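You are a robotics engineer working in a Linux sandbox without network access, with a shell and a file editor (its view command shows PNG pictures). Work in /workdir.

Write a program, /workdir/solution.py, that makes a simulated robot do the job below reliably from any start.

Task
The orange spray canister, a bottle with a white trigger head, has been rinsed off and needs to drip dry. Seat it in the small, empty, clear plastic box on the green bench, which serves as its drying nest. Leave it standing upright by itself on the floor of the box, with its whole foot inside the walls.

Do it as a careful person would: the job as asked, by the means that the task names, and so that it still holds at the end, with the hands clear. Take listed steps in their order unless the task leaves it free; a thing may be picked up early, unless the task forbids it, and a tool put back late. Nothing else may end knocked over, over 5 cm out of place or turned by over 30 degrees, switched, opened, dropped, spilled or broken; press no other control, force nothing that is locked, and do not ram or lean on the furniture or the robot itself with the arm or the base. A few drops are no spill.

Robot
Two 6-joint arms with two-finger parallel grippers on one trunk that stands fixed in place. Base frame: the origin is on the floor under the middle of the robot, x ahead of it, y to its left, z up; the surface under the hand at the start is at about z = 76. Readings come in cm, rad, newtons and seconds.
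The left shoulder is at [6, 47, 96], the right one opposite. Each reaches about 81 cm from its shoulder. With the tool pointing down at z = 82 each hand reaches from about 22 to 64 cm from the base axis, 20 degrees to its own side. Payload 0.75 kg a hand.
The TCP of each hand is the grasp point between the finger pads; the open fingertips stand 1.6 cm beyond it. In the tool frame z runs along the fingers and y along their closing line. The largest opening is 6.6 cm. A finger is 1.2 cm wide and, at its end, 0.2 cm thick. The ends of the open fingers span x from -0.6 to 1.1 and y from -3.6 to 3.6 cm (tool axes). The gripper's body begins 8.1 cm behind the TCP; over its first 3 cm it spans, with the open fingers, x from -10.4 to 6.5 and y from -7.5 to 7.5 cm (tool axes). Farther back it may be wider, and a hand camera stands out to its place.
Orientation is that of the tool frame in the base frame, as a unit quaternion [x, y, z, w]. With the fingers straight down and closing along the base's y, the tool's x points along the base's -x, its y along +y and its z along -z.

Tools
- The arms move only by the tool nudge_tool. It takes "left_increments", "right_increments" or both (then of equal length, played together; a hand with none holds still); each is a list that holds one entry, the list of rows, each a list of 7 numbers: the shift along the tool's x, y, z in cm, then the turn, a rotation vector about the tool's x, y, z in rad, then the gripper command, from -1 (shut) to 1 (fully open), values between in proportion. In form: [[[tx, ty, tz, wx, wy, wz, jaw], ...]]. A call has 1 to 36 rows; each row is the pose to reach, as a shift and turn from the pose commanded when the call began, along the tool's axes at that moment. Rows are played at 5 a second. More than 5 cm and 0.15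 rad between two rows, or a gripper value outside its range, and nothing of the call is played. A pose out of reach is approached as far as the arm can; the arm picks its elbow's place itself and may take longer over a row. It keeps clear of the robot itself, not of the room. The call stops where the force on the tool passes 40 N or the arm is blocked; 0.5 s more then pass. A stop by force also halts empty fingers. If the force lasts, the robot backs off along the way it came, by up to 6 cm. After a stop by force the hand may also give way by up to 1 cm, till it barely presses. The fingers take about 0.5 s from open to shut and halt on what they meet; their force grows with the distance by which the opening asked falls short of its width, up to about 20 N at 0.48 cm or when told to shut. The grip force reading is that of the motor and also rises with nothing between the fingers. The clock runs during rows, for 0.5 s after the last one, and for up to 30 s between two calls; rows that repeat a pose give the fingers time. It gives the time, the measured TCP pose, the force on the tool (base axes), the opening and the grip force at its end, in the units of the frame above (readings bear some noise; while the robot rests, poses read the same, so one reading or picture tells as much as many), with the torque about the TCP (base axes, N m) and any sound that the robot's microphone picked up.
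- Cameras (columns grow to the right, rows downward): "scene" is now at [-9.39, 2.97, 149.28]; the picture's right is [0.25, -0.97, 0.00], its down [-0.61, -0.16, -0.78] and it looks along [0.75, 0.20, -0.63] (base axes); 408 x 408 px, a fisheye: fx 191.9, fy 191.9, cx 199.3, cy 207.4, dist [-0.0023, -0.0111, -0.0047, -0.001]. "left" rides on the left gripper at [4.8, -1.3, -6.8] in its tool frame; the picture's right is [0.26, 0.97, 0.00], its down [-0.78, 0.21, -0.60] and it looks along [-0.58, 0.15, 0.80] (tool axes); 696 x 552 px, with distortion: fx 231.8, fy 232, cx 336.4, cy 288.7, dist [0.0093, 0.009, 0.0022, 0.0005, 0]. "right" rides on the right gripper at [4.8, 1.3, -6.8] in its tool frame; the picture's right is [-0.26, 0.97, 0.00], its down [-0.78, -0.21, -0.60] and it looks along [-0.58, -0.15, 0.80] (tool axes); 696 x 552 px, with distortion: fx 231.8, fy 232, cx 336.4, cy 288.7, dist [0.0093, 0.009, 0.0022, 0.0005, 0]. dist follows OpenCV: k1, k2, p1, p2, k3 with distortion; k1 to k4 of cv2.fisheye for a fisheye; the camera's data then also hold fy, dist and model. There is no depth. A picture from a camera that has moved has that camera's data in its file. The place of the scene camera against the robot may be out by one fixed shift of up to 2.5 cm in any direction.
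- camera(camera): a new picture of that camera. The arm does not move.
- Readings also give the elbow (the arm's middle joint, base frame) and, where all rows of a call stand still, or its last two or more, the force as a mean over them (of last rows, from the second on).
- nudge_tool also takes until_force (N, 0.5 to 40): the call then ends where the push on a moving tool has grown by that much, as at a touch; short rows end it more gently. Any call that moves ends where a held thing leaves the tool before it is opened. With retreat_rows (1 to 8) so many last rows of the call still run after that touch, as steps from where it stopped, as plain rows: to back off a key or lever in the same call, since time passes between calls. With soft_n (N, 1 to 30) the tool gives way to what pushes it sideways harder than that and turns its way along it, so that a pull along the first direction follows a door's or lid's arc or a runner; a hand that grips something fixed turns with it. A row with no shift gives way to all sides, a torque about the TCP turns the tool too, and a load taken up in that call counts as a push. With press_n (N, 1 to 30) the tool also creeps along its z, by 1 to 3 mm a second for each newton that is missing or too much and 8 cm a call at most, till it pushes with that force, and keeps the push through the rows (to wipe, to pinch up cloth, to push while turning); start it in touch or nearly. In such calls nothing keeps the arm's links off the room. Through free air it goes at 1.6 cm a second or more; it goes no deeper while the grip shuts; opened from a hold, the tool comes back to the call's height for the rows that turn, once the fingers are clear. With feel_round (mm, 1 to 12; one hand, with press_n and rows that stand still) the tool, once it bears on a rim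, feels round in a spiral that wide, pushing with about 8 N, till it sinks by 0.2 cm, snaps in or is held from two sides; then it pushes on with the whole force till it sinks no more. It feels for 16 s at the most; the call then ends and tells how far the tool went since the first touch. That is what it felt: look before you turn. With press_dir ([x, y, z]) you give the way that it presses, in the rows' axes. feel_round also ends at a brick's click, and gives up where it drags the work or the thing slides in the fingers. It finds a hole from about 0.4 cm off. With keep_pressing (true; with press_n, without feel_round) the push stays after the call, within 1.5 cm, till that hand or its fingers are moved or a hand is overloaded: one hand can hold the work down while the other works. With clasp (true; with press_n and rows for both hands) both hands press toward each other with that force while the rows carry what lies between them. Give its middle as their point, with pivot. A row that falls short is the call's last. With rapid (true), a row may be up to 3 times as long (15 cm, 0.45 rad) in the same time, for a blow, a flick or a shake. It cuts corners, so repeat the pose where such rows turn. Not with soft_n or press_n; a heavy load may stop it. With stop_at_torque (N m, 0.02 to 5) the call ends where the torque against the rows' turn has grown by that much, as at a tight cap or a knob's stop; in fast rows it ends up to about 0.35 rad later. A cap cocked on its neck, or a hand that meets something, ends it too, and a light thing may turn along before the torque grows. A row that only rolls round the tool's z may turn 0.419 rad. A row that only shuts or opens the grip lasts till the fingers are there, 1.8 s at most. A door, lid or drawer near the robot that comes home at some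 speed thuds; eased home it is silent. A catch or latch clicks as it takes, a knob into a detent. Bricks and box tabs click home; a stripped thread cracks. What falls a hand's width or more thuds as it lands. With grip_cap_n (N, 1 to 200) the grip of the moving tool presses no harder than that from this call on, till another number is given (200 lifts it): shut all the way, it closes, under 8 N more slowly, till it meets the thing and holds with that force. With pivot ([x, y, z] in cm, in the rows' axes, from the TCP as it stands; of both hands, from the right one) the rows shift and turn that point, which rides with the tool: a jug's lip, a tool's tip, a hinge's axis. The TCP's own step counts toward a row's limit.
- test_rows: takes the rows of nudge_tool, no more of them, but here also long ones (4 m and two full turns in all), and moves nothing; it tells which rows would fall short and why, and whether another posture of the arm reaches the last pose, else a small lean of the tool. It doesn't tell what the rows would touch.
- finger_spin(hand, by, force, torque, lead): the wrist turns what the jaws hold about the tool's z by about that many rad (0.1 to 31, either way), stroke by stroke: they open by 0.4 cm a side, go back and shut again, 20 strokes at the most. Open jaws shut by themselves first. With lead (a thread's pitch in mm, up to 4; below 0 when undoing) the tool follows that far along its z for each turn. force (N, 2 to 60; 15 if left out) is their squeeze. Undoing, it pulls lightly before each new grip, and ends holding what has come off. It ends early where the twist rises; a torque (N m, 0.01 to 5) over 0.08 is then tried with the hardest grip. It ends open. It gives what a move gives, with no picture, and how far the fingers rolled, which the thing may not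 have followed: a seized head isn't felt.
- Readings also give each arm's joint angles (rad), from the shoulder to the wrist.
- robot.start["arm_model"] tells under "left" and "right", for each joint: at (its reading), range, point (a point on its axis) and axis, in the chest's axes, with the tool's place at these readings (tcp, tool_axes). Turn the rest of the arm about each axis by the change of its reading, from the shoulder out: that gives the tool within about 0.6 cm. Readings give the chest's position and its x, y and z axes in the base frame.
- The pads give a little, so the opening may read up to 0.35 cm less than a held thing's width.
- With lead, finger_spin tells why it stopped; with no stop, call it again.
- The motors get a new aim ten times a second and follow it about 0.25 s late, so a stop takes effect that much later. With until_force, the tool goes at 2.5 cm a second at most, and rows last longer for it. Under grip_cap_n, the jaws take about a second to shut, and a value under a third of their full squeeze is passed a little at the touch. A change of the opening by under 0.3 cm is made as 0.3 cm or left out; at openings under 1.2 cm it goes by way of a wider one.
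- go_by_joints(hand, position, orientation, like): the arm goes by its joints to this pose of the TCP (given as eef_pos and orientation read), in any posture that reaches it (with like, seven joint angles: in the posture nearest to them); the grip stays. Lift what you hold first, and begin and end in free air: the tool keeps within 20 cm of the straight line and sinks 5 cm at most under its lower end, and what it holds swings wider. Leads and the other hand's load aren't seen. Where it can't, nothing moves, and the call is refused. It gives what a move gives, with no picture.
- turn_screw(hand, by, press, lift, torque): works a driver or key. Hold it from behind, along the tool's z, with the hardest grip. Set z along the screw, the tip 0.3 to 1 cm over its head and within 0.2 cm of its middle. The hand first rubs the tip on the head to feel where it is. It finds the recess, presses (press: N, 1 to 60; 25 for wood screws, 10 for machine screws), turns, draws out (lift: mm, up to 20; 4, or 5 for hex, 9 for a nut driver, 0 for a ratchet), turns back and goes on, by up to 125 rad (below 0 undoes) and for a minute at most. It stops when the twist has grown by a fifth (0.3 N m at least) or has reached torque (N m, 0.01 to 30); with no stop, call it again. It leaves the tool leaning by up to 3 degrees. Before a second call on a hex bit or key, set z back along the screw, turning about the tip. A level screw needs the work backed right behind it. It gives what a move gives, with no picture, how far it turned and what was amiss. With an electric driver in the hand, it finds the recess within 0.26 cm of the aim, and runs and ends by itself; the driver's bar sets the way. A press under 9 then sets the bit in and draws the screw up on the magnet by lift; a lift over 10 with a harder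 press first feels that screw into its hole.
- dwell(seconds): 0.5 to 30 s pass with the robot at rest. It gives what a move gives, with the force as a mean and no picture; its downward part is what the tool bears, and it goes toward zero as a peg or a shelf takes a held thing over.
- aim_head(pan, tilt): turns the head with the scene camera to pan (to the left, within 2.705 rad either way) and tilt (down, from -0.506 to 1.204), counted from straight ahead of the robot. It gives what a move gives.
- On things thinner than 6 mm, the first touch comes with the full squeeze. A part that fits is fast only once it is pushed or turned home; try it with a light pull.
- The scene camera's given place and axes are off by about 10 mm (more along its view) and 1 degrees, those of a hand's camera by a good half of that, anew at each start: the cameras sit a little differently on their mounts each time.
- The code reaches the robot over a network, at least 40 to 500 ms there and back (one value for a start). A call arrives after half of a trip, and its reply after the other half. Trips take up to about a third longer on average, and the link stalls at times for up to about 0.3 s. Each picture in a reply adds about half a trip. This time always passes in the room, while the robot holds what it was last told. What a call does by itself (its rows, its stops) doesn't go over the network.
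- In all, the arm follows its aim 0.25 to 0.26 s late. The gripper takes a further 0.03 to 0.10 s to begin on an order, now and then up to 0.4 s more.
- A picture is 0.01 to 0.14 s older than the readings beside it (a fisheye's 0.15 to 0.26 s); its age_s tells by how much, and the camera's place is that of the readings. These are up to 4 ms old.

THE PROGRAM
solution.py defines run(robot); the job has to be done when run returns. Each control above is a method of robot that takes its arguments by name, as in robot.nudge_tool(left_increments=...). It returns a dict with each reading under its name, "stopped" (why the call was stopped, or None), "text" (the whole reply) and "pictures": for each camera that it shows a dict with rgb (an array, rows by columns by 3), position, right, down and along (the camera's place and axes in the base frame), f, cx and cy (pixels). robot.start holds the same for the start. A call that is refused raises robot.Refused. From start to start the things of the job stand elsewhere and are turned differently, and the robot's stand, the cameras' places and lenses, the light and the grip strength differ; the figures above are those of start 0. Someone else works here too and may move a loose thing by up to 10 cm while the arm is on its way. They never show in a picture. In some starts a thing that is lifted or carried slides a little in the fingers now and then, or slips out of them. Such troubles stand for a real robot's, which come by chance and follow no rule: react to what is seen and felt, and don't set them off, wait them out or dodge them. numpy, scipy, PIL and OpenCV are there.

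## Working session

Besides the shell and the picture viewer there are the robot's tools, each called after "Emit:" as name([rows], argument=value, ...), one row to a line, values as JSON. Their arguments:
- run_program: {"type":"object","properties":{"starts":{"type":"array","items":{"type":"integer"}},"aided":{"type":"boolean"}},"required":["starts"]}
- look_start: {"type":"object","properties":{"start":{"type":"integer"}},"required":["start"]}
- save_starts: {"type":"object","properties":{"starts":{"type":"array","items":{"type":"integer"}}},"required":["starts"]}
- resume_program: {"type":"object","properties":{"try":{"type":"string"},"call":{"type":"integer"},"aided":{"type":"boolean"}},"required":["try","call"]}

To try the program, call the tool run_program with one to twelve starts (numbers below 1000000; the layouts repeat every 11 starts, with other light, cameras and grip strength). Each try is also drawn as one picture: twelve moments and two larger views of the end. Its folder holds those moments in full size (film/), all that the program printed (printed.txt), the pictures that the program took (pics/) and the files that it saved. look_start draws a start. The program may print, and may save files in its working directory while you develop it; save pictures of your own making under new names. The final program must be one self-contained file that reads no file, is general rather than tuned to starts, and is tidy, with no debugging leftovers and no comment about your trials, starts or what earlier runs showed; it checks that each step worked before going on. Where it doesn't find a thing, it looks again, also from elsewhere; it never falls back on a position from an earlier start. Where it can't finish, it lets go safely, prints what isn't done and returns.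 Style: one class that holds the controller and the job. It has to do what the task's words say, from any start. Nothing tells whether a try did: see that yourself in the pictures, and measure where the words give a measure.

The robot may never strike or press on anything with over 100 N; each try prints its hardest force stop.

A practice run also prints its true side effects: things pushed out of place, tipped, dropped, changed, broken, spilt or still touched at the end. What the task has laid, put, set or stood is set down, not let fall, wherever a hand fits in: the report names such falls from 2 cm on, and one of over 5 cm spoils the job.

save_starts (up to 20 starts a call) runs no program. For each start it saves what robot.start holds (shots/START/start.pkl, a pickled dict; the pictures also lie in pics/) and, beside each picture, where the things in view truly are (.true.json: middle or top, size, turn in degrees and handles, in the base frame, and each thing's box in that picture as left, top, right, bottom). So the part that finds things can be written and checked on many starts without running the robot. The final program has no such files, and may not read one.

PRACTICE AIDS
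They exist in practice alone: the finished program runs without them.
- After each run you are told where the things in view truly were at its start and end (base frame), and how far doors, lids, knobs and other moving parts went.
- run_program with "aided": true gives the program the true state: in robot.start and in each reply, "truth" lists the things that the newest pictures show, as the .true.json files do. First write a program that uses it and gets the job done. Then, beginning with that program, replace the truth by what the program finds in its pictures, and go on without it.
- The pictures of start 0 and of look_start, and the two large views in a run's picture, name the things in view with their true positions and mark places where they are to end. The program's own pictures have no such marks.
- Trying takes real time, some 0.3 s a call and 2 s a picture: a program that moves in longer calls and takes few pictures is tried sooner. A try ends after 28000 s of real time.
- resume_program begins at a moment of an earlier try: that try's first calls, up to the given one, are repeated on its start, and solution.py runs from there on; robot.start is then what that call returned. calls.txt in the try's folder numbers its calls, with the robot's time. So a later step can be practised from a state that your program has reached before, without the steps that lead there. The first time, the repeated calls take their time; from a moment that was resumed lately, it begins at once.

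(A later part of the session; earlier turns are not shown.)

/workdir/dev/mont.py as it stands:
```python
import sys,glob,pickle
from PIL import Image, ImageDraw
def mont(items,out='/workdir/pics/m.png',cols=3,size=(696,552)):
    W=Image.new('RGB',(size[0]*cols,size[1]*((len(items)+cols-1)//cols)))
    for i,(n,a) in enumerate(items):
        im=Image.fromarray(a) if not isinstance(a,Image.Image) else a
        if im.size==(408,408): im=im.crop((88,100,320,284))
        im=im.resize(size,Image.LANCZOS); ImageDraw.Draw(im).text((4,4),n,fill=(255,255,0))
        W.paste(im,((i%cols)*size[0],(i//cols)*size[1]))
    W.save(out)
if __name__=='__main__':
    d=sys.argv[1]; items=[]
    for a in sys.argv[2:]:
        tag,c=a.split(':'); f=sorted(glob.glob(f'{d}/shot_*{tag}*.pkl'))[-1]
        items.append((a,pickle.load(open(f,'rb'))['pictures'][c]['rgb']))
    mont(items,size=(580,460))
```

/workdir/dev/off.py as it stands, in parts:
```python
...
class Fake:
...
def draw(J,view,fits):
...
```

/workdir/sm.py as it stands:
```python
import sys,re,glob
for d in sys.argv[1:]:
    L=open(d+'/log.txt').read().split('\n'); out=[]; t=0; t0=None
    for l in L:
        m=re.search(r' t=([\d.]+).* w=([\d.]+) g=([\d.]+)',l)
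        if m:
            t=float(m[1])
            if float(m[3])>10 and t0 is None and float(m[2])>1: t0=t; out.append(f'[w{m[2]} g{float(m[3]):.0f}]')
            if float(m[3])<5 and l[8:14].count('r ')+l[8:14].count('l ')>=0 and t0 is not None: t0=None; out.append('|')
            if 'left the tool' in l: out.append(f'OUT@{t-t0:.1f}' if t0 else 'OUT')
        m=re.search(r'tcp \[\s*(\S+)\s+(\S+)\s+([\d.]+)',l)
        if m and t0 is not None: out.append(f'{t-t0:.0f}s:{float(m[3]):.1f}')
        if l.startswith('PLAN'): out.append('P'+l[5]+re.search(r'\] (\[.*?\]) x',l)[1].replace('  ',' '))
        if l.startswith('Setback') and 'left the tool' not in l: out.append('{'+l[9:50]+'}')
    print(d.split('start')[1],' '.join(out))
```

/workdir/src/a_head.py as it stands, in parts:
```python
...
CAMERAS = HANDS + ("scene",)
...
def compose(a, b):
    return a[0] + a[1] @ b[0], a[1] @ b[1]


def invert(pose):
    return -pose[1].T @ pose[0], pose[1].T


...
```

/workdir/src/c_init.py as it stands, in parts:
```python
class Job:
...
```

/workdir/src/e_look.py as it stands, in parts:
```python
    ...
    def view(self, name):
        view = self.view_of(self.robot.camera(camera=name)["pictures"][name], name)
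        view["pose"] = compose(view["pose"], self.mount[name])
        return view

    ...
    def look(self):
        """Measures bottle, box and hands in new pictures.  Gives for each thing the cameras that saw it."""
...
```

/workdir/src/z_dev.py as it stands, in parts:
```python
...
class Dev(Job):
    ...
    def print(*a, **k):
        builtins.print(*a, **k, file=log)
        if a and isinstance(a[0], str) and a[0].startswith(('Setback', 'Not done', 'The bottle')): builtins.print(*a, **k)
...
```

```bash
cd /workdir; python3 sm.py runs/007_* | cut -c1-400; grep -v "^ *TRUE" runs/007_start16/log.txt | sed -n '6,$p' | cut -c1-200 | sed 's/ box \[.* rel/ rel/' | head -32;  sed -n '14,50p' runs/007_start8/log.txt | cut -c1-200 | sed 's/ box \[[^]]*\] h[^r]* rel/ rel/'
```

```text
16 Pl[ 0.98 0.  -0.17] [w2.88 g20] 2s:14.5 6s:14.5 11s:14.6 15s:14.6 19s:14.5 |
6 Pl[ 0.  -0.94 -0.34] [w2.81 g24] 3s:14.8 10s:14.8 13s:14.8 {the held bottle and the box aren't both t} 17s:14.8 20s:14.8 {the held bottle and the box aren't both t} 23s:15.0 28s:14.7 35s:14.9 | Pl[ 0.  -0.94 -0.34] [w2.92 g24] 3s:15.2 8s:15.5 15s:15.6 19s:15.6 24s:15.6 |
8 Pl[ 0.49 0.85 -0.17] [w2.79 g33] 3s:15.9 10s:16.9 {the bottle has slid in the fingers} 10s:17.0 | [w3.15 g33] 0s:16.6 | {no hand can take the bottle to the box} {no hand can take the bottle to the box} {no hand can take the bottle to the box} {no hand can take the bottle to the box} {no hand can take the bottle to the box} {no hand can take the bottle to the box} {no hand can take the bottle to 
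   #9 l J t=21.2 [25.84 27.88 92.3 ] F[ 0. -2.  6.] w=6.6 g=0.0  
L1 #12 2.8s bot/l:0.72(117) bot/r:0.75(122) bot/s:0.62(93) box/r:0.80(96) box/s:0.72(78)
     bottle [26.21 18.08 76.01] h-86 l0.5 rel [17.88  6.41 -0.01] h-176 l0.1 
   #13 l 6 t=26.3 [27.17 22.75 91.71] F[-8.  4.  7.] w=6.6 g=0.1  
L2 #16 0.9s bot/l:0.86(176) bot/r:0.74(120) bot/s:0.62(93) box/l:0.60(24) box/r:0.79(95) box/s:0.73(80)
     bottle [26.6  18.14 76.03] h-85 l0.5 rel [17.94  6.4  -0.02] h-176 l0.2 tcp [-4.26 -0.7  15.27] z [ 0.99  0.03 -0.17]
   #17 l 3 t=28.8 [28.2  18.83 91.14] F[-8.  6.  6.] w=6.6 g=0.1  
L3 #20 1.0s bot/l:0.76(185) bot/r:0.74(119) bot/s:0.56(82) box/l:0.64(25) box/r:0.80(97) box/s:0.72(78)
     bottle [26.58 17.94 76.06] h-85 l0.6 rel [17.72  6.4  -0.03] h-176 l0.5 tcp [-0.38 -0.   14.59] z [ 0.98  0.01 -0.18]
   #21 l 7 t=32.5 [28.22 18.74 91.09] F[-9.  4.  9.] w=2.88 g=20.4  
   #22 l 3 t=33.7 [28.28 18.68 92.71] F[  4.  -0. -19.] w=2.88 g=20.7  
   #23 l 2 t=34.7 [28.23 18.47 93.92] F[  4.   0. -13.] w=2.88 g=20.9  
L4 #26 1.1s bot/l:0.73(172) bot/r:0.81(134) bot/s:0.60(87) box/r:0.80(105) box/s:0.69(75)
     bottle [26.86 17.69 78.79] h-85 l0.5 rel [17.5   6.    2.69] h-175 l0.7 tcp [-0.27 -0.22 14.47] z [ 0.98 -0.01 -0.2 ]
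   #27 l 7 t=38.2 [28.86 16.57 98.73] F[  0.   1. -18.] w=2.88 g=20.3  
L5 #30 1.2s bot/l:0.49(117) bot/r:0.76(98) bot/s:0.60(93) box/r:0.83(114) box/s:0.72(79)
     bottle [27.56 16.08 83.36] h-86 l0.4 rel [16.01  5.04  7.26] h-177 l0.4 tcp [-0.25 -0.19 14.53] z [ 0.98  0.02 -0.2 ]
   #31 l 12 t=42.9 [ 34.1    0.96 100.  ] F[-10.  13.  -4.] w=2.88 g=20.7  
   #32 l 1 t=43.7 [34.08  0.69 99.57] F[-11.  12.  -3.] w=2.88 g=20.3  
L6 #35 0.9s bot/l:0.68(163) bot/r:0.76(169) bot/s:0.52(82) box/r:0.80(90) box/s:0.68(59)
     bottle [33.15  0.32 84.07] h-87 l1.4 rel [ 0.03 -0.35  8.04] h-177 l1.7 tcp [-0.22 -0.19 14.61] z [ 0.98 -0.01 -0.2 ]
   #36 l 6 t=46.9 [33.94  0.52 95.52] F[ 1. -3.  1.] w=2.88 g=20.4  
   #37 l 1 t=47.8 [34.03  0.89 95.14] F[ 2. -4.  2.] w=2.88 g=20.5  
L7 #40 1.0s bot/l:0.70(168) bot/r:0.74(212) bot/s:0.51(78) box/r:0.80(90) box/s:0.62(50)
     bottle [32.51  0.28 79.68] h-91 l0.9 rel [-0.04  0.31  3.64] h179 l0.8 tcp [-0.18 -0.18 14.59] z [ 0.98 -0.   -0.19]
   #41 l 7 t=51.2 [33.93  0.95 91.82] F[-0.  0.  5.] w=2.88 g=20.6  
L8 #44 1.8s bot/l:0.70(166) bot/r:0.66(149) bot/s:0.51(79) box/r:0.80(87) box/s:0.58(42)
     bottle [32.28  0.18 76.38] h-91 l1.3 rel [-0.13  0.64  0.32] h179 l1.2 tcp [-0.29 -0.22 14.53] z [ 0.98 -0.   -0.18]
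   #45 l 7 t=56.3 [33.98  0.98 91.76] F[-2.  1.  4.] w=6.6 g=0.1  
   #46 l 11 t=59.1 [34.11  8.87 97.57] F[ -2.   1. -10.] w=6.6 g=0.1  
L9 #49 3.1s bot/l:0.66(136) bot/r:0.67(157) bot/s:0.54(84) box/r:0.79(85) box/s:0.64(51)
     bottle [31.88  0.31 76.33] h-91 l0.9 rel [-0.12  0.65  0.31] h179 l0.8 
     bottle [29.83 32.58 76.02] h-134 l0.6 rel [32.6   2.92  0.06] h136 l0.5 tcp [-1.84 -3.8  15.51] z [ 0.5   0.85 -0.16]
     TRUE [29.5, 31.9, 87.2] yaw 48.0 tilt 0 foot 76.0 box [33.0, 0.0, 79.0] -90.0 0 | est [29.45 32.02 87.27] 76.0
   #18 l 3 t=25.4 [29.64 32.42 90.61] F[5. 5. 6.] w=4.8 g=0.0  
L3 #21 0.5s bot/l:0.74(188) bot/r:0.76(113) bot/s:0.77(91) box/r:0.83(110) box/s:0.83(90)
     bottle [30.09 32.6  76.07] h-134 l0.8 rel [32.6   2.91  0.11] h136 l0.8 tcp [ 0.2  -0.33 14.65] z [ 0.48  0.86 -0.17]
     TRUE [29.5, 31.9, 87.2] yaw 48.0 tilt 0 foot 76.0 box [33.0, 0.0, 79.0] -90.0 0 | est [29.7  31.98 87.31] 76.0
   #22 l 7 t=28.3 [29.8  32.48 90.65] F[ 2.  2. 10.] w=2.79 g=33.0  
   #23 l 4 t=30.2 [29.31 33.28 92.67] F[ -3.  -3. -14.] w=3.03 g=32.9  
   #24 l 2 t=31.1 [29.89 33.58 93.23] F[ -4.  -2. -17.] w=3.03 g=32.8  
L4 #27 0.7s bot/l:0.57(117) bot/r:0.81(127) bot/s:0.69(75) box/r:0.85(112) box/s:0.83(91)
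     bottle [31.31 34.68 77.17] h-137 l7.1 rel [34.85  1.92  1.2 ] h134 l7.2 tcp [-0.26 -0.55 15.92] z [ 0.45  0.88 -0.13]
     TRUE [29.7, 33.3, 88.1] yaw 44.0 tilt 6 foot 76.4 box [33.0, 0.0, 79.0] -90.0 0 | est [30.04 33.1  88.25] 76.7
   #28 l 24 t=37.6 [32.1  18.17 99.11] F[ -2.   0. -20.] w=3.3 g=33.4  
   #29 l 1 t=38.3 [31.84 17.74 99.98] F[  0.   1. -16.] w=3.3 g=32.9  
L5 #32 1.5s bot/l:0.49(111) bot/r:0.67(138) bot/s:0.53(66) box/r:0.84(111) box/s:0.85(94)
     bottle [32.59 22.02 83.37] h-121 l14.9 rel [22.02  0.52  7.33] h149 l14.8 tcp [-0.03 -0.19 16.92] z [0.31 0.95 0.03]
     TRUE [31.6, 18.5, 94.0] yaw 60.0 tilt 14 foot 81.8 box [33.0, 0.0, 79.0] -90.0 0 | est [31.83 18.63 94.09] 82.4
Setback: the bottle has slid in the fingers
L6 #35 1.7s bot/l:0.63(144) bot/r:0.67(141) bot/s:0.54(67) box/r:0.83(109) box/s:0.86(95)
     bottle [32.44 22.03 83.47] h-121 l14.8 rel [21.95  0.44  7.42] h149 l14.7 tcp [-0.05 -0.   16.99] z [0.31 0.95 0.05]
     TRUE [31.7, 18.5, 94.1] yaw 60.0 tilt 14 foot 81.9 box [33.0, 0.0, 79.0] -90.0 0 | est [31.67 18.65 94.19] 82.5
   #36 l 3 t=43.3 [ 32.54  21.62 101.59] F[ 1. -4.  5.] w=3.3 g=33.4  
   #37 l 2 t=44.3 [32.54 21.94 99.57] F[ 6. -2. -3.] w=3.3 g=0.5  
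L7 #40 1.4s bot/l:0.41(78) bot/r:0.69(134) bot/s:0.60(75) box/r:0.83(110) box/s:0.86(95)
     bottle [30.12 25.95 82.53] h-131 l18.2 rel [26.29  4.51  6.43] h141 l18.1 tcp [ 0.72 -0.83 15.9 ] z [0.18 0.94 0.29]
     TRUE [30.2, 23.1, 93.0] yaw 51.0 tilt 17 foot 81.3 box [33.0, 0.0, 79.0] -90.0 0 | est [31.8  22.65 93.17] 81.7
   #41 l 11 t=48.7 [32.42 22.22 93.73] F[-5.  4. 15.] w=3.15 g=32.8  
L8 #44 1.6s bot/l:0.36(70) bot/r:0.69(103) bot/s:0.57(70) box/r:0.83(110) box/s:0.85(93)
     bottle [29.18 26.6  76.85] h-132 l19.0 rel [26.72  4.96  0.79] h140 l18.9 tcp [ 0.4  -0.23 16.63] z [0.15 0.92 0.36]
     TRUE [29.9, 23.3, 87.3] yaw 50.0 tilt 18 foot 75.7 box [33.0, 0.0, 79.0] -90.0 0 | est [31.08 23.3  87.46] 76.0
   #45 l 7 t=52.9 [32.48 22.23 93.46] F[-1.  3.  6.] w=4.65 g=0.0  
   #46 l 11 t=54.5 [29.25 25.96 93.42] F[ 7. -8.  8.] w=4.65 g=0.2  
L9 #49 12.1s bot/r:0.66(83) bot/s:0.70(84) box/r:0.78(87) box/s:0.81(88)
     bottle [30.92 25.25 79.29] h-136 l94.5 rel [25.21  2.79  3.47] h135 l94.5 
     TRUE [38.0, 17.0, 78.3] yaw 49.0 tilt 95 foot 74.5 box [33.0, 0.0, 79.0] -90.0 0 | est [38.63 17.08 78.44] 76.8
Setback: no hand can take the bottle to the box
L10 #52 2.3s bot/r:0.68(84) bot/s:0.72(86) box/r:0.76(89) box/s:0.80(87)
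```

```bash
cd /workdir; cat > lg.sh <<'E'
#!/bin/bash
# lg.sh dir from to
sed -n "${2:-1},${3:-\$}p" $1/log.txt | sed 's/ box \[[^]]*\] h[^r]* rel/ rel/; s/ box \[[^]]*\] [-0-9.]* [0-9]* | est.*//; s/  */ /g' | cut -c1-190
E
chmod +x lg.sh; ./lg.sh runs/007_start6 28 62; cat > dev/see.py <<'E'
from off import *
import sys
def load(f):
    d=pickle.load(open(f,'rb')); J=Job.__new__(Job); J.__dict__.update(pickle.loads(d['state'])); J.robot=Fake({'pictures':d['pictures']}); return J,d
if __name__=='__main__':
    items=[]
    for k in sys.argv[2:]:
        J,d=load(f'{sys.argv[1]}/look_{int(k):02d}.pkl'); print(J.look())
        for n in CAMERAS:
            v=J.view(n); eye=invert(compose(v['pose'],J.error[n]))
            items.append((f'{k} {n}',draw(J,v,{t:compose(eye,p) for t,p in J.where.items()})))
    mont(items,size=(500,397))
E
cd dev; python3 see.py ../runs/007_start6 6 7
```

```text
 #30 l 15 t=43.6 [33.61 11.1 98.22] F[ 1. 1. -16.] w=2.6 g=23.1 
 #31 l 1 t=44.5 [33.55 11.22 99.11] F[ 2. 0. -16.] w=2.6 g=23.9 
L5 #34 1.6s box/r:0.82(111) box/s:0.81(88)
 bottle [33.7 12.12 84.11] h90 l0.3 rel [17.12 0.22 8.12] h1 l0.5 tcp [ 0.02 -0.07 14.77] z [ 0.05 -0.91 -0.4 ]
 TRUE [32.9, 12.9, 95.2] yaw -91.0 tilt 8 foot 83.7
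 #35 l 1 t=48.0 [33.54 11.19 99.3 ] F[ 2. -2. -16.] w=2.6 g=22.8 
L6 #38 1.6s box/r:0.82(112) box/s:0.81(87)
 bottle [33.72 12.04 84.3 ] h90 l0.1 rel [17.04 0.2 8.31] h1 l0.5 tcp [ 0.02 -0.07 14.77] z [ 0.05 -0.91 -0.4 ]
 TRUE [32.9, 12.9, 95.3] yaw -91.0 tilt 7 foot 83.8
 #39 l 1 t=51.4 [33.54 11.13 99.43] F[ 3. -3. -13.] w=2.6 g=23.8 
Setback: the held bottle and the box aren't both to be seen
L7 #42 1.4s box/r:0.83(113) box/s:0.81(88)
 bottle [33.72 11.91 84.43] h90 l0.2 rel [16.93 0.21 8.44] h1 l0.4 tcp [ 0.02 -0.07 14.77] z [ 0.05 -0.91 -0.4 ]
 TRUE [32.9, 12.8, 95.5] yaw -91.0 tilt 7 foot 84.0
 #43 l 1 t=54.6 [33.57 11.11 99.56] F[ 2. -5. -12.] w=2.6 g=23.2 
L8 #46 1.5s box/r:0.81(110) box/s:0.82(89)
 bottle [33.75 11.85 84.55] h90 l0.4 rel [16.86 0.22 8.56] h1 l0.5 tcp [ 0.02 -0.07 14.77] z [ 0.05 -0.91 -0.4 ]
 TRUE [32.9, 12.8, 95.6] yaw -91.0 tilt 7 foot 84.0
 #47 l 1 t=58.0 [33.54 11.1 99.66] F[ 2. -5. -12.] w=2.6 g=23.2 
Setback: the held bottle and the box aren't both to be seen
L9 #50 1.5s bot/l:0.56(112) bot/r:0.44(85) bot/s:0.24(25) box/r:0.80(109) box/s:0.81(88)
 bottle [31.51 11.96 84.39] h90 l6.3 rel [17. 1.47 8.39] h-0 l6.2 tcp [ 0.17 -0.67 14.96] z [ 0.11 -0.93 -0.35]
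 TRUE [32.9, 12.8, 95.7] yaw -91.0 tilt 7 foot 84.1
 #51 l 2 t=61.5 [ 32.01 11.05 100.68] F[ 3. -7. -2.] w=2.58 g=23.5 
 #52 l 1 t=62.4 [ 31.84 11.19 100.07] F[ 2. -2. 2.] w=2.6 g=23.8 
 #53 l 1 t=63.3 [31.8 11.24 99.53] F[-2. 5. -1.] w=2.6 g=23.2 
L10 #56 1.6s bot/l:0.58(131) bot/r:0.45(93) bot/s:0.25(23) box/r:0.82(112) box/s:0.81(88)
 bottle [32. 12.23 84.15] h91 l1.0 rel [17.42 1.46 8.12] h1 l1.0 tcp [-0.08 -0.02 14.73] z [ 0.05 -0.95 -0.32]
 TRUE [31.7, 13.0, 95.4] yaw -91.0 tilt 0 foot 84.2
 #57 l 15 t=69.5 [31.87 11.14 91.17] F[ 1. -3. 4.] w=2.58 g=23.2 
L11 #60 1.3s bot/l:0.67(142) bot/r:0.41(58) box/r:0.82(98) box/s:0.79(86)
 bottle [31.87 11.64 75.99] h91 l0.8 rel [16.82 1.14 -0.04] h1 l0.9 tcp [ 0.01 -0.31 14.9 ] z [ 0.04 -0.95 -0.3 ]
 TRUE [31.7, 13.0, 87.2] yaw -91.0 tilt 0 foot 76.0
 #61 l 7 t=74.8 [31.89 11.04 91.2 ] F[ 1. -3. 3.] w=4.87 g=0.1 
 #62 l 11 t=77.7 [24.26 10.85 98.08] F[ 1. 2. -10.] w=4.89 g=0.1 
{'bottle': set(), 'box': {'scene', 'right'}}
{'bottle': set(), 'box': {'scene', 'right'}}
```

View /workdir/pics/m.png

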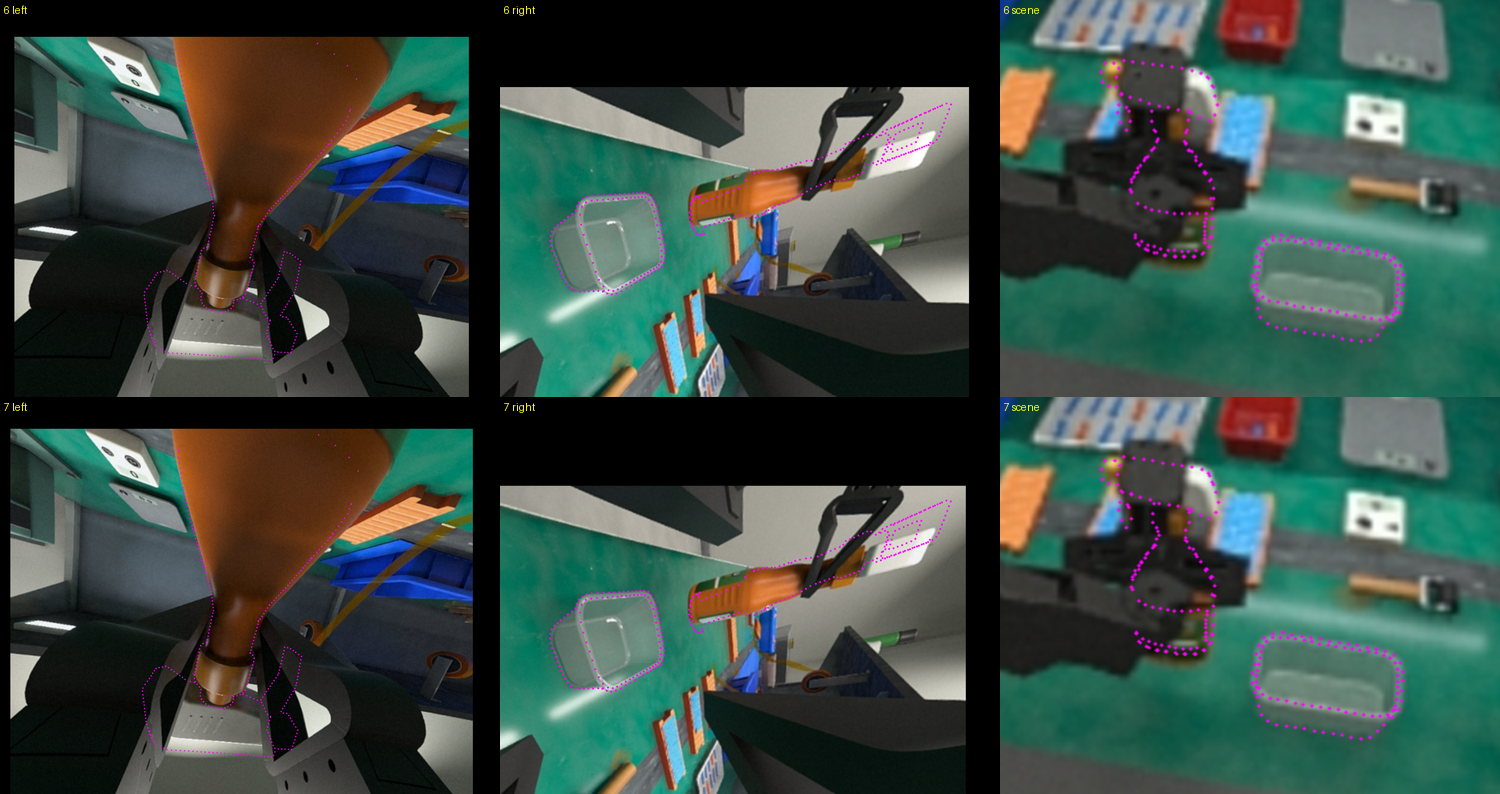

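```bash
cd /workdir; ls; ls runs; wc -l src/*; cat build.sh; cat src/a_head.py src/b_shapes.py src/c_init.py
```

```text
build.sh
dev
lg.sh
lst.py
pics
runs
shots
sm.py
solution.py
src
start0
002_start6
003_start0
004_start1
004_start2
004_start3
004_start4
004_start5
004_start7
004_start8
004_start9
005_start0
005_start2
005_start8
006_start10
006_start11
006_start12
006_start14
006_start15
006_start16
006_start17
006_start18
006_start20
006_start21
007_start16
007_start6
007_start8
  126 src/a_head.py
   93 src/b_shapes.py
   18 src/c_init.py
  251 src/d_vision.py
  115 src/e_look.py
  156 src/f_arms.py
  258 src/g_job.py
   57 src/z_dev.py
 1074 total
#!/bin/bash
# usage: build.sh [dev]
cd /workdir/src
cat a_head.py b_shapes.py c_init.py d_vision.py e_look.py f_arms.py g_job.py > /workdir/dev/prog.py
if [ "$1" = dev ]; then cat /workdir/dev/prog.py z_dev.py > /workdir/solution.py
elif [ "$1" = final ]; then cp /workdir/dev/prog.py /workdir/solution.py; fi
"""Stand the orange spray bottle in the clear box.

The bottle, the box and the fingertips are known by their shapes.  Their outlines are
fitted to the pictures together with the error of each camera's place, so that the
bottle is measured against the fingers for the grasp and against the box for the
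setting down.  One hand carries the bottle by its head while the other one watches.

Lengths are in cm and angles in rad.  A pose is a pair (position, axes as columns).
"""
import itertools

import cv2
import numpy as np
from scipy.spatial.transform import Rotation

HANDS = ("left", "right")
UP = np.array([0.0, 0.0, 1.0])
CAMERAS = HANDS + ("scene",)
BENCH = 76.0                        # height of the bench
PLATE = (20.5, 84.0)                # front edge and top of the plate that the arms stand on
BOX_HEIGHT, BOX_FLOOR = 6.1, 0.4
BOTTLE_HEIGHT = 22.5
LOW, HIGH = 3.0, BOX_HEIGHT + 2.0   # how high the foot is carried over the bench and over the box
STANDOFF = 10.0
ENOUGH = 0.35                       # weight of evidence at which a thing counts as seen
ATTEMPTS = 10
STILL = (np.zeros(3), np.eye(3))
HALF_TURN = (np.zeros(3), np.diag([-1.0, -1.0, 1.0]))


def unit(v):
    return v / (np.linalg.norm(v, axis=-1, keepdims=True) + 1e-12)


def turned(vector):
    return cv2.Rodrigues(np.asarray(vector, float))[0]


def turn_of(axes):
    return Rotation.from_matrix(axes).as_rotvec()


def rot_y(angle):
    return turned([0, angle, 0])


def rot_z(angle):
    return turned([0, 0, angle])


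def wrap(angle, period=2 * np.pi):
    return (angle + period / 2) % period - period / 2


def compose(a, b):
    return a[0] + a[1] @ b[0], a[1] @ b[1]


def invert(pose):
    return -pose[1].T @ pose[0], pose[1].T


def shifted(pose, by):
    return pose[0] + by, pose[1]


def lean(pose):
    return np.arccos(np.clip(pose[1][2, 2], -1, 1))


def heading(pose):
    """The turn about the vertical that is left when a pose is stood up the shortest way."""
    return np.arctan2(pose[1][1, 0] - pose[1][0, 1], pose[1][0, 0] + pose[1][1, 1])


def upright(pose, height=0.0):
    return np.array([*pose[0][:2], BENCH + height]), rot_z(heading(pose))


def apart(a, b):
    """The distance and the angle between two poses."""
    return np.linalg.norm(a[0] - b[0]), np.linalg.norm(turn_of(a[1].T @ b[1]))


def placed(balls, pose):
    return np.c_[balls[:, :3] @ pose[1].T + pose[0], balls[:, 3]]


def path_through(poses, step, turn_step=0.1):
    """Poses along the straight lines from the first pose through all the others."""
    path = []
    for a, b in zip(poses, poses[1:]):
        turn = turn_of(b[1] @ a[1].T)
        count = int(max(np.linalg.norm(b[0] - a[0]) / step, np.linalg.norm(turn) / turn_step)) + 1
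        path += [(a[0] + (b[0] - a[0]) * t, turned(turn * t) @ a[1]) for t in np.arange(1, count + 1) / count]
    return path


def ramp(x, low, high):
    return np.clip((x - low) / (high - low), 0, 1)


def tool_axes(azimuth, tilt, roll=0.0):
    """Fingers tilted from straight down toward the azimuth; with no roll the camera is underneath."""
    return rot_z(azimuth) @ rot_y(np.pi - tilt) @ rot_z(roll)


def oval(z, a, b, power=2.0):
    t = np.linspace(0, 2 * np.pi, 28, endpoint=False)
    radius = (np.abs(np.cos(t)) ** power + np.abs(np.sin(t)) ** power) ** (-1 / power)
    return np.c_[a * radius * np.cos(t), b * radius * np.sin(t), np.full(len(t), z)]


def rounded(z, a, b, radius):
    t = (np.arange(4)[:, None] + np.linspace(0, 1, 5)) * np.pi / 2
    corner = np.sign([np.cos(t.mean(1)), np.sin(t.mean(1))])[:, :, None]
    x, y = corner[0] * (a - radius) + radius * np.cos(t), corner[1] * (b - radius) + radius * np.sin(t)
    return np.c_[x.ravel(), y.ravel(), np.full(t.size, z)]


def slab(profile, half, bevel):
    """A convex (x, z) profile drawn out to both sides, with bevelled edges."""
    profile = np.array(profile, float)
    inner = profile - bevel * unit(unit(profile - np.roll(profile, 1, 0)) + unit(profile - np.roll(profile, -1, 0)))
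    return np.array([[x, side * y, z] for side in (-1, 1)
                     for points, y in ((profile, half - bevel), (inner, half)) for x, z in points])


# Kinds of surface.  A shape is a list of convex parts, each with its kind and its corners.
ORANGE, WHITE, MILK, DARK, RIM = range(5)


def bottle_shape():
    """The origin is under the middle of the foot and x points along the nozzle."""
    rings = [oval(*ring) for ring in (
        (0, 3.32, 1.88, 2.4), (0.52, 4.04, 2.6, 2.6), (8.21, 4.05, 2.53, 2.6), (9.26, 3.69, 2.38, 2.5),
        (10.4, 3.14, 1.93, 2.4), (12, 2.29, 1.82, 2.3), (13.2, 1.65, 1.62), (14.2, 1.31, 1.31), (16.4, 1.31, 1.31))]
    parts = [(ORANGE, np.vstack(pair)) for pair in zip(rings, rings[1:])]
    parts += [(ORANGE, np.vstack([oval(low, radius, radius), oval(high, radius, radius)]))
              for low, high, radius in ((16.43, 18.21, 1.62), (18.43, 19.38, 1.05))]
    parts += [(ORANGE, slab([(3.27, 19.85), (4.0, 20.22), (4.64, 17.66), (4.01, 17.71)], 0.7, 0.1)),
              (ORANGE, slab([(4.01, 17.71), (4.64, 17.66), (4.37, 15.75), (3.87, 15.69)], 0.7, 0.1)),
              (WHITE, slab([(-2.32, 22.18), (4.27, 22.45), (4.41, 20.52), (0.97, 19.52), (-1.94, 19.3),
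                            (-3.55, 20.63), (-3.03, 21.75)], 1.2, 0.19)),
              (WHITE, slab([(-1.94, 19.3), (-3.4, 18.42), (-4.0, 18.66), (-3.55, 20.63), (-3.03, 21.75)], 1.2, 0.19)),
              (ORANGE, slab([(4.46, 20.77), (5.73, 20.77), (5.73, 22.26), (4.46, 22.26)], 0.78, 0.1))]

    low, high, end, half, power = 1.5, 7.43, 3.63, np.array([4.04, 2.6, 1]), 2.6
    label = [(x, z, (0, 0, way)) for x in np.linspace(-end, end, 11)[1:-1] for z, way in ((low, 1), (high, -1))]
    label += [(x, z, (-np.sign(x), 0, 0)) for x in (-end, end) for z in np.linspace(low, high, 10)[1:-1]]
    points = np.array([(x, side * half[1] * (1 - abs(x / half[0]) ** power) ** (1 / power), z)
                       for side in (-1, 1) for x, z, _ in label])
    facing = unit(np.sign(points) * np.abs(points / half) ** (power - 1) / half * [1, 1, 0])
    across = np.array([inward for _, _, inward in label] * 2, float)
    across = unit(across - facing * (across * facing).sum(1, keepdims=True))

    def order(part, eye):
        if part[0] == WHITE:
            return 1 if eye[2] > 19.4 else -1
        return 2 if part[1][:, 0].min() > 4 and eye[0] > 4.4 else 0

    return dict(parts=parts, order=order, middle=10 * UP, marks=(ORANGE, points, facing, across),
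                blank=lambda p: (p[:, 2] > low - 0.1) & (p[:, 2] < high + 0.2) & (np.abs(p[:, 0]) < end + 0.25),
                balls=np.array([(0, 0, 3, 4.3), (0, 0, 8, 4.2), (0, 0, 13, 2.3), (0, 0, 17, 2), (-2.5, 0, 20.4, 2),
                                (0, 0, 21, 1.8), (2.5, 0, 21, 1.8), (4.6, 0, 21.4, 1.4), (4.2, 0, 17.4, 1.5)]))


def box_shape():
    """The origin is under the middle of the floor and x points along the long side."""
    parts = [(MILK, np.vstack([rounded(0.1, 7.03, 3.65, 2.2), rounded(5.7, 7.65, 4.03, 1.83)])),
             (MILK, np.vstack([rounded(BOX_HEIGHT, 8.1, 4.5, 2.54), rounded(5.63, 8.1, 4.5, 2.54)]))]
    crest = rounded(5.77, 7.64, 4.2, 2.15)
    sides = np.roll(crest, -1, 0) - crest
    counts = [1, 1, 1, 1, 12, 1, 1, 1, 1, 5] * 2
    points = np.array([corner + side * (k + 0.5) / count
                       for corner, side, count in zip(crest, sides, counts) for k in range(count)])
    marks = RIM, points, np.tile(UP, (len(points), 1)), np.repeat(unit(np.cross(sides, UP)), counts, 0)
    return dict(parts=parts, order=lambda part, eye: 0, middle=3 * UP, marks=marks,
                blank=lambda p: np.zeros(len(p), bool),
                balls=np.array([(x, y, 3.6, 3.4) for x in (-5.5, -1.8, 1.8, 5.5) for y in (-2, 2)]))


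def finger_shape():
    """The ends of the open fingers, in the tool frame."""
    sections = (1.6, (-0.1, 0.88), (3.26, 3.45)), (-2.0, (-1.45, 1.49), (3.57, 4.92))
    parts = [(DARK, np.array([(x, side * y, z) for z, xs, ys in sections for x in xs for y in ys])) for side in (-1, 1)]
    return dict(parts=parts, order=lambda part, eye: 0, middle=np.zeros(3), blank=lambda p: p[:, 2] < -1.7)


SHAPES = dict(bottle=bottle_shape(), box=box_shape(), fingers=finger_shape())
FOOT = oval(0, 3.9, 2.45, 2.6)
NOZZLE = (np.array([5.2, 0, 21.6]), np.eye(3))
STEP_FILTER = np.array([1, 1.5, 1.5, 1, 0, -1, -1.5, -1.5, -1]) / 5
RIDGE_FILTER = np.array([-0.35, -0.1, 0.1, 0.25, 0.3, 0.25, 0.1, -0.1, -0.35])

# Balls (x, y, z, radius) that fill the hand, in the tool frame: fingers first, then body, camera and wrist.
FINGER_BALLS = [(0.3, side * y, z, radius) for side in (-1, 1)
                for y, z, radius in ((3.5, 1, 0.7), (3.9, -1.5, 1.2), (4.5, -4, 1.8), (5, -6.5, 2.3))]
HAND_BALLS = np.array(FINGER_BALLS + [(x, y, -10.1, 2) for x in (-4, 0, 4.5) for y in (-5.5, 0, 5.5)] + [
    (-8.4, 0, -10.1, 2), (4.8, 0, -7.8, 2.2), (-9, 0, -12, 3), (0, 0, -14, 4), (0, 0, -20, 4.5)])



def grasp_list():
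    """Ways to hold the bottle.  Pose and way out are in the bottle's frame; slack is how far it may slide."""
    grasps = []
    for tilt, azimuth in itertools.product((70, 80, 90), NECK_AZ):
        axes = tool_axes(*np.radians([azimuth, tilt, 0]))
        grasps.append(dict(pose=(14.7 * UP - 0.2 * axes[:, 2], axes), out=-axes[:, 2], widths=(2.2, 3.4), slack=2.0,
                           jaw=1.0 if abs(azimuth) < 40 else 0.45, cost=(90 - tilt) / 100 + abs(azimuth) / 150))
    for tilt, azimuth, roll in itertools.product((15, 30, 45, 60, 75, 85), (0, 180), (0, 180)):
        axes = tool_axes(*np.radians([azimuth, tilt, roll]))
        grasps.append(dict(pose=(20.4 * UP, axes), out=unit(UP - axes[:, 2]), widths=(1.9, 2.8), slack=1.4,
                           jaw=1.0, cost=HEAD_COST + tilt / 60 + 0.2 * (roll == 0)))
    return grasps


HEAD_COST, NECK_AZ = 3, range(-90, 91, 30)
GRASPS = grasp_list()


class Job:
    def __init__(self, robot):
        self.robot, self.now = robot, robot.start
        self.dice = np.random.default_rng(0)
        self.arm = {hand: self.measure_arm(hand) for hand in HANDS}
        self.aim = {hand: self.reading(hand) for hand in HANDS}     # the poses last commanded
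        self.jaw = dict.fromkeys(HANDS, 1.0)
        self.mount = dict.fromkeys(CAMERAS, STILL)    # each camera on its mount, against its given place
        self.error = dict.fromkeys(CAMERAS, STILL)    # each camera as last fitted, against its mounted place
        self.tips = {}                                # each tool frame as its own camera sees it
        self.where = {}                               # the poses of bottle and box
        self.hand = None                              # the hand that is at the bottle
        self.grasp = None                             # the way in which that hand takes it
        self.grip = None                              # the bottle in that hand's tool frame, while it is held
        self.failed = []                              # the grasps that didn't come off
```

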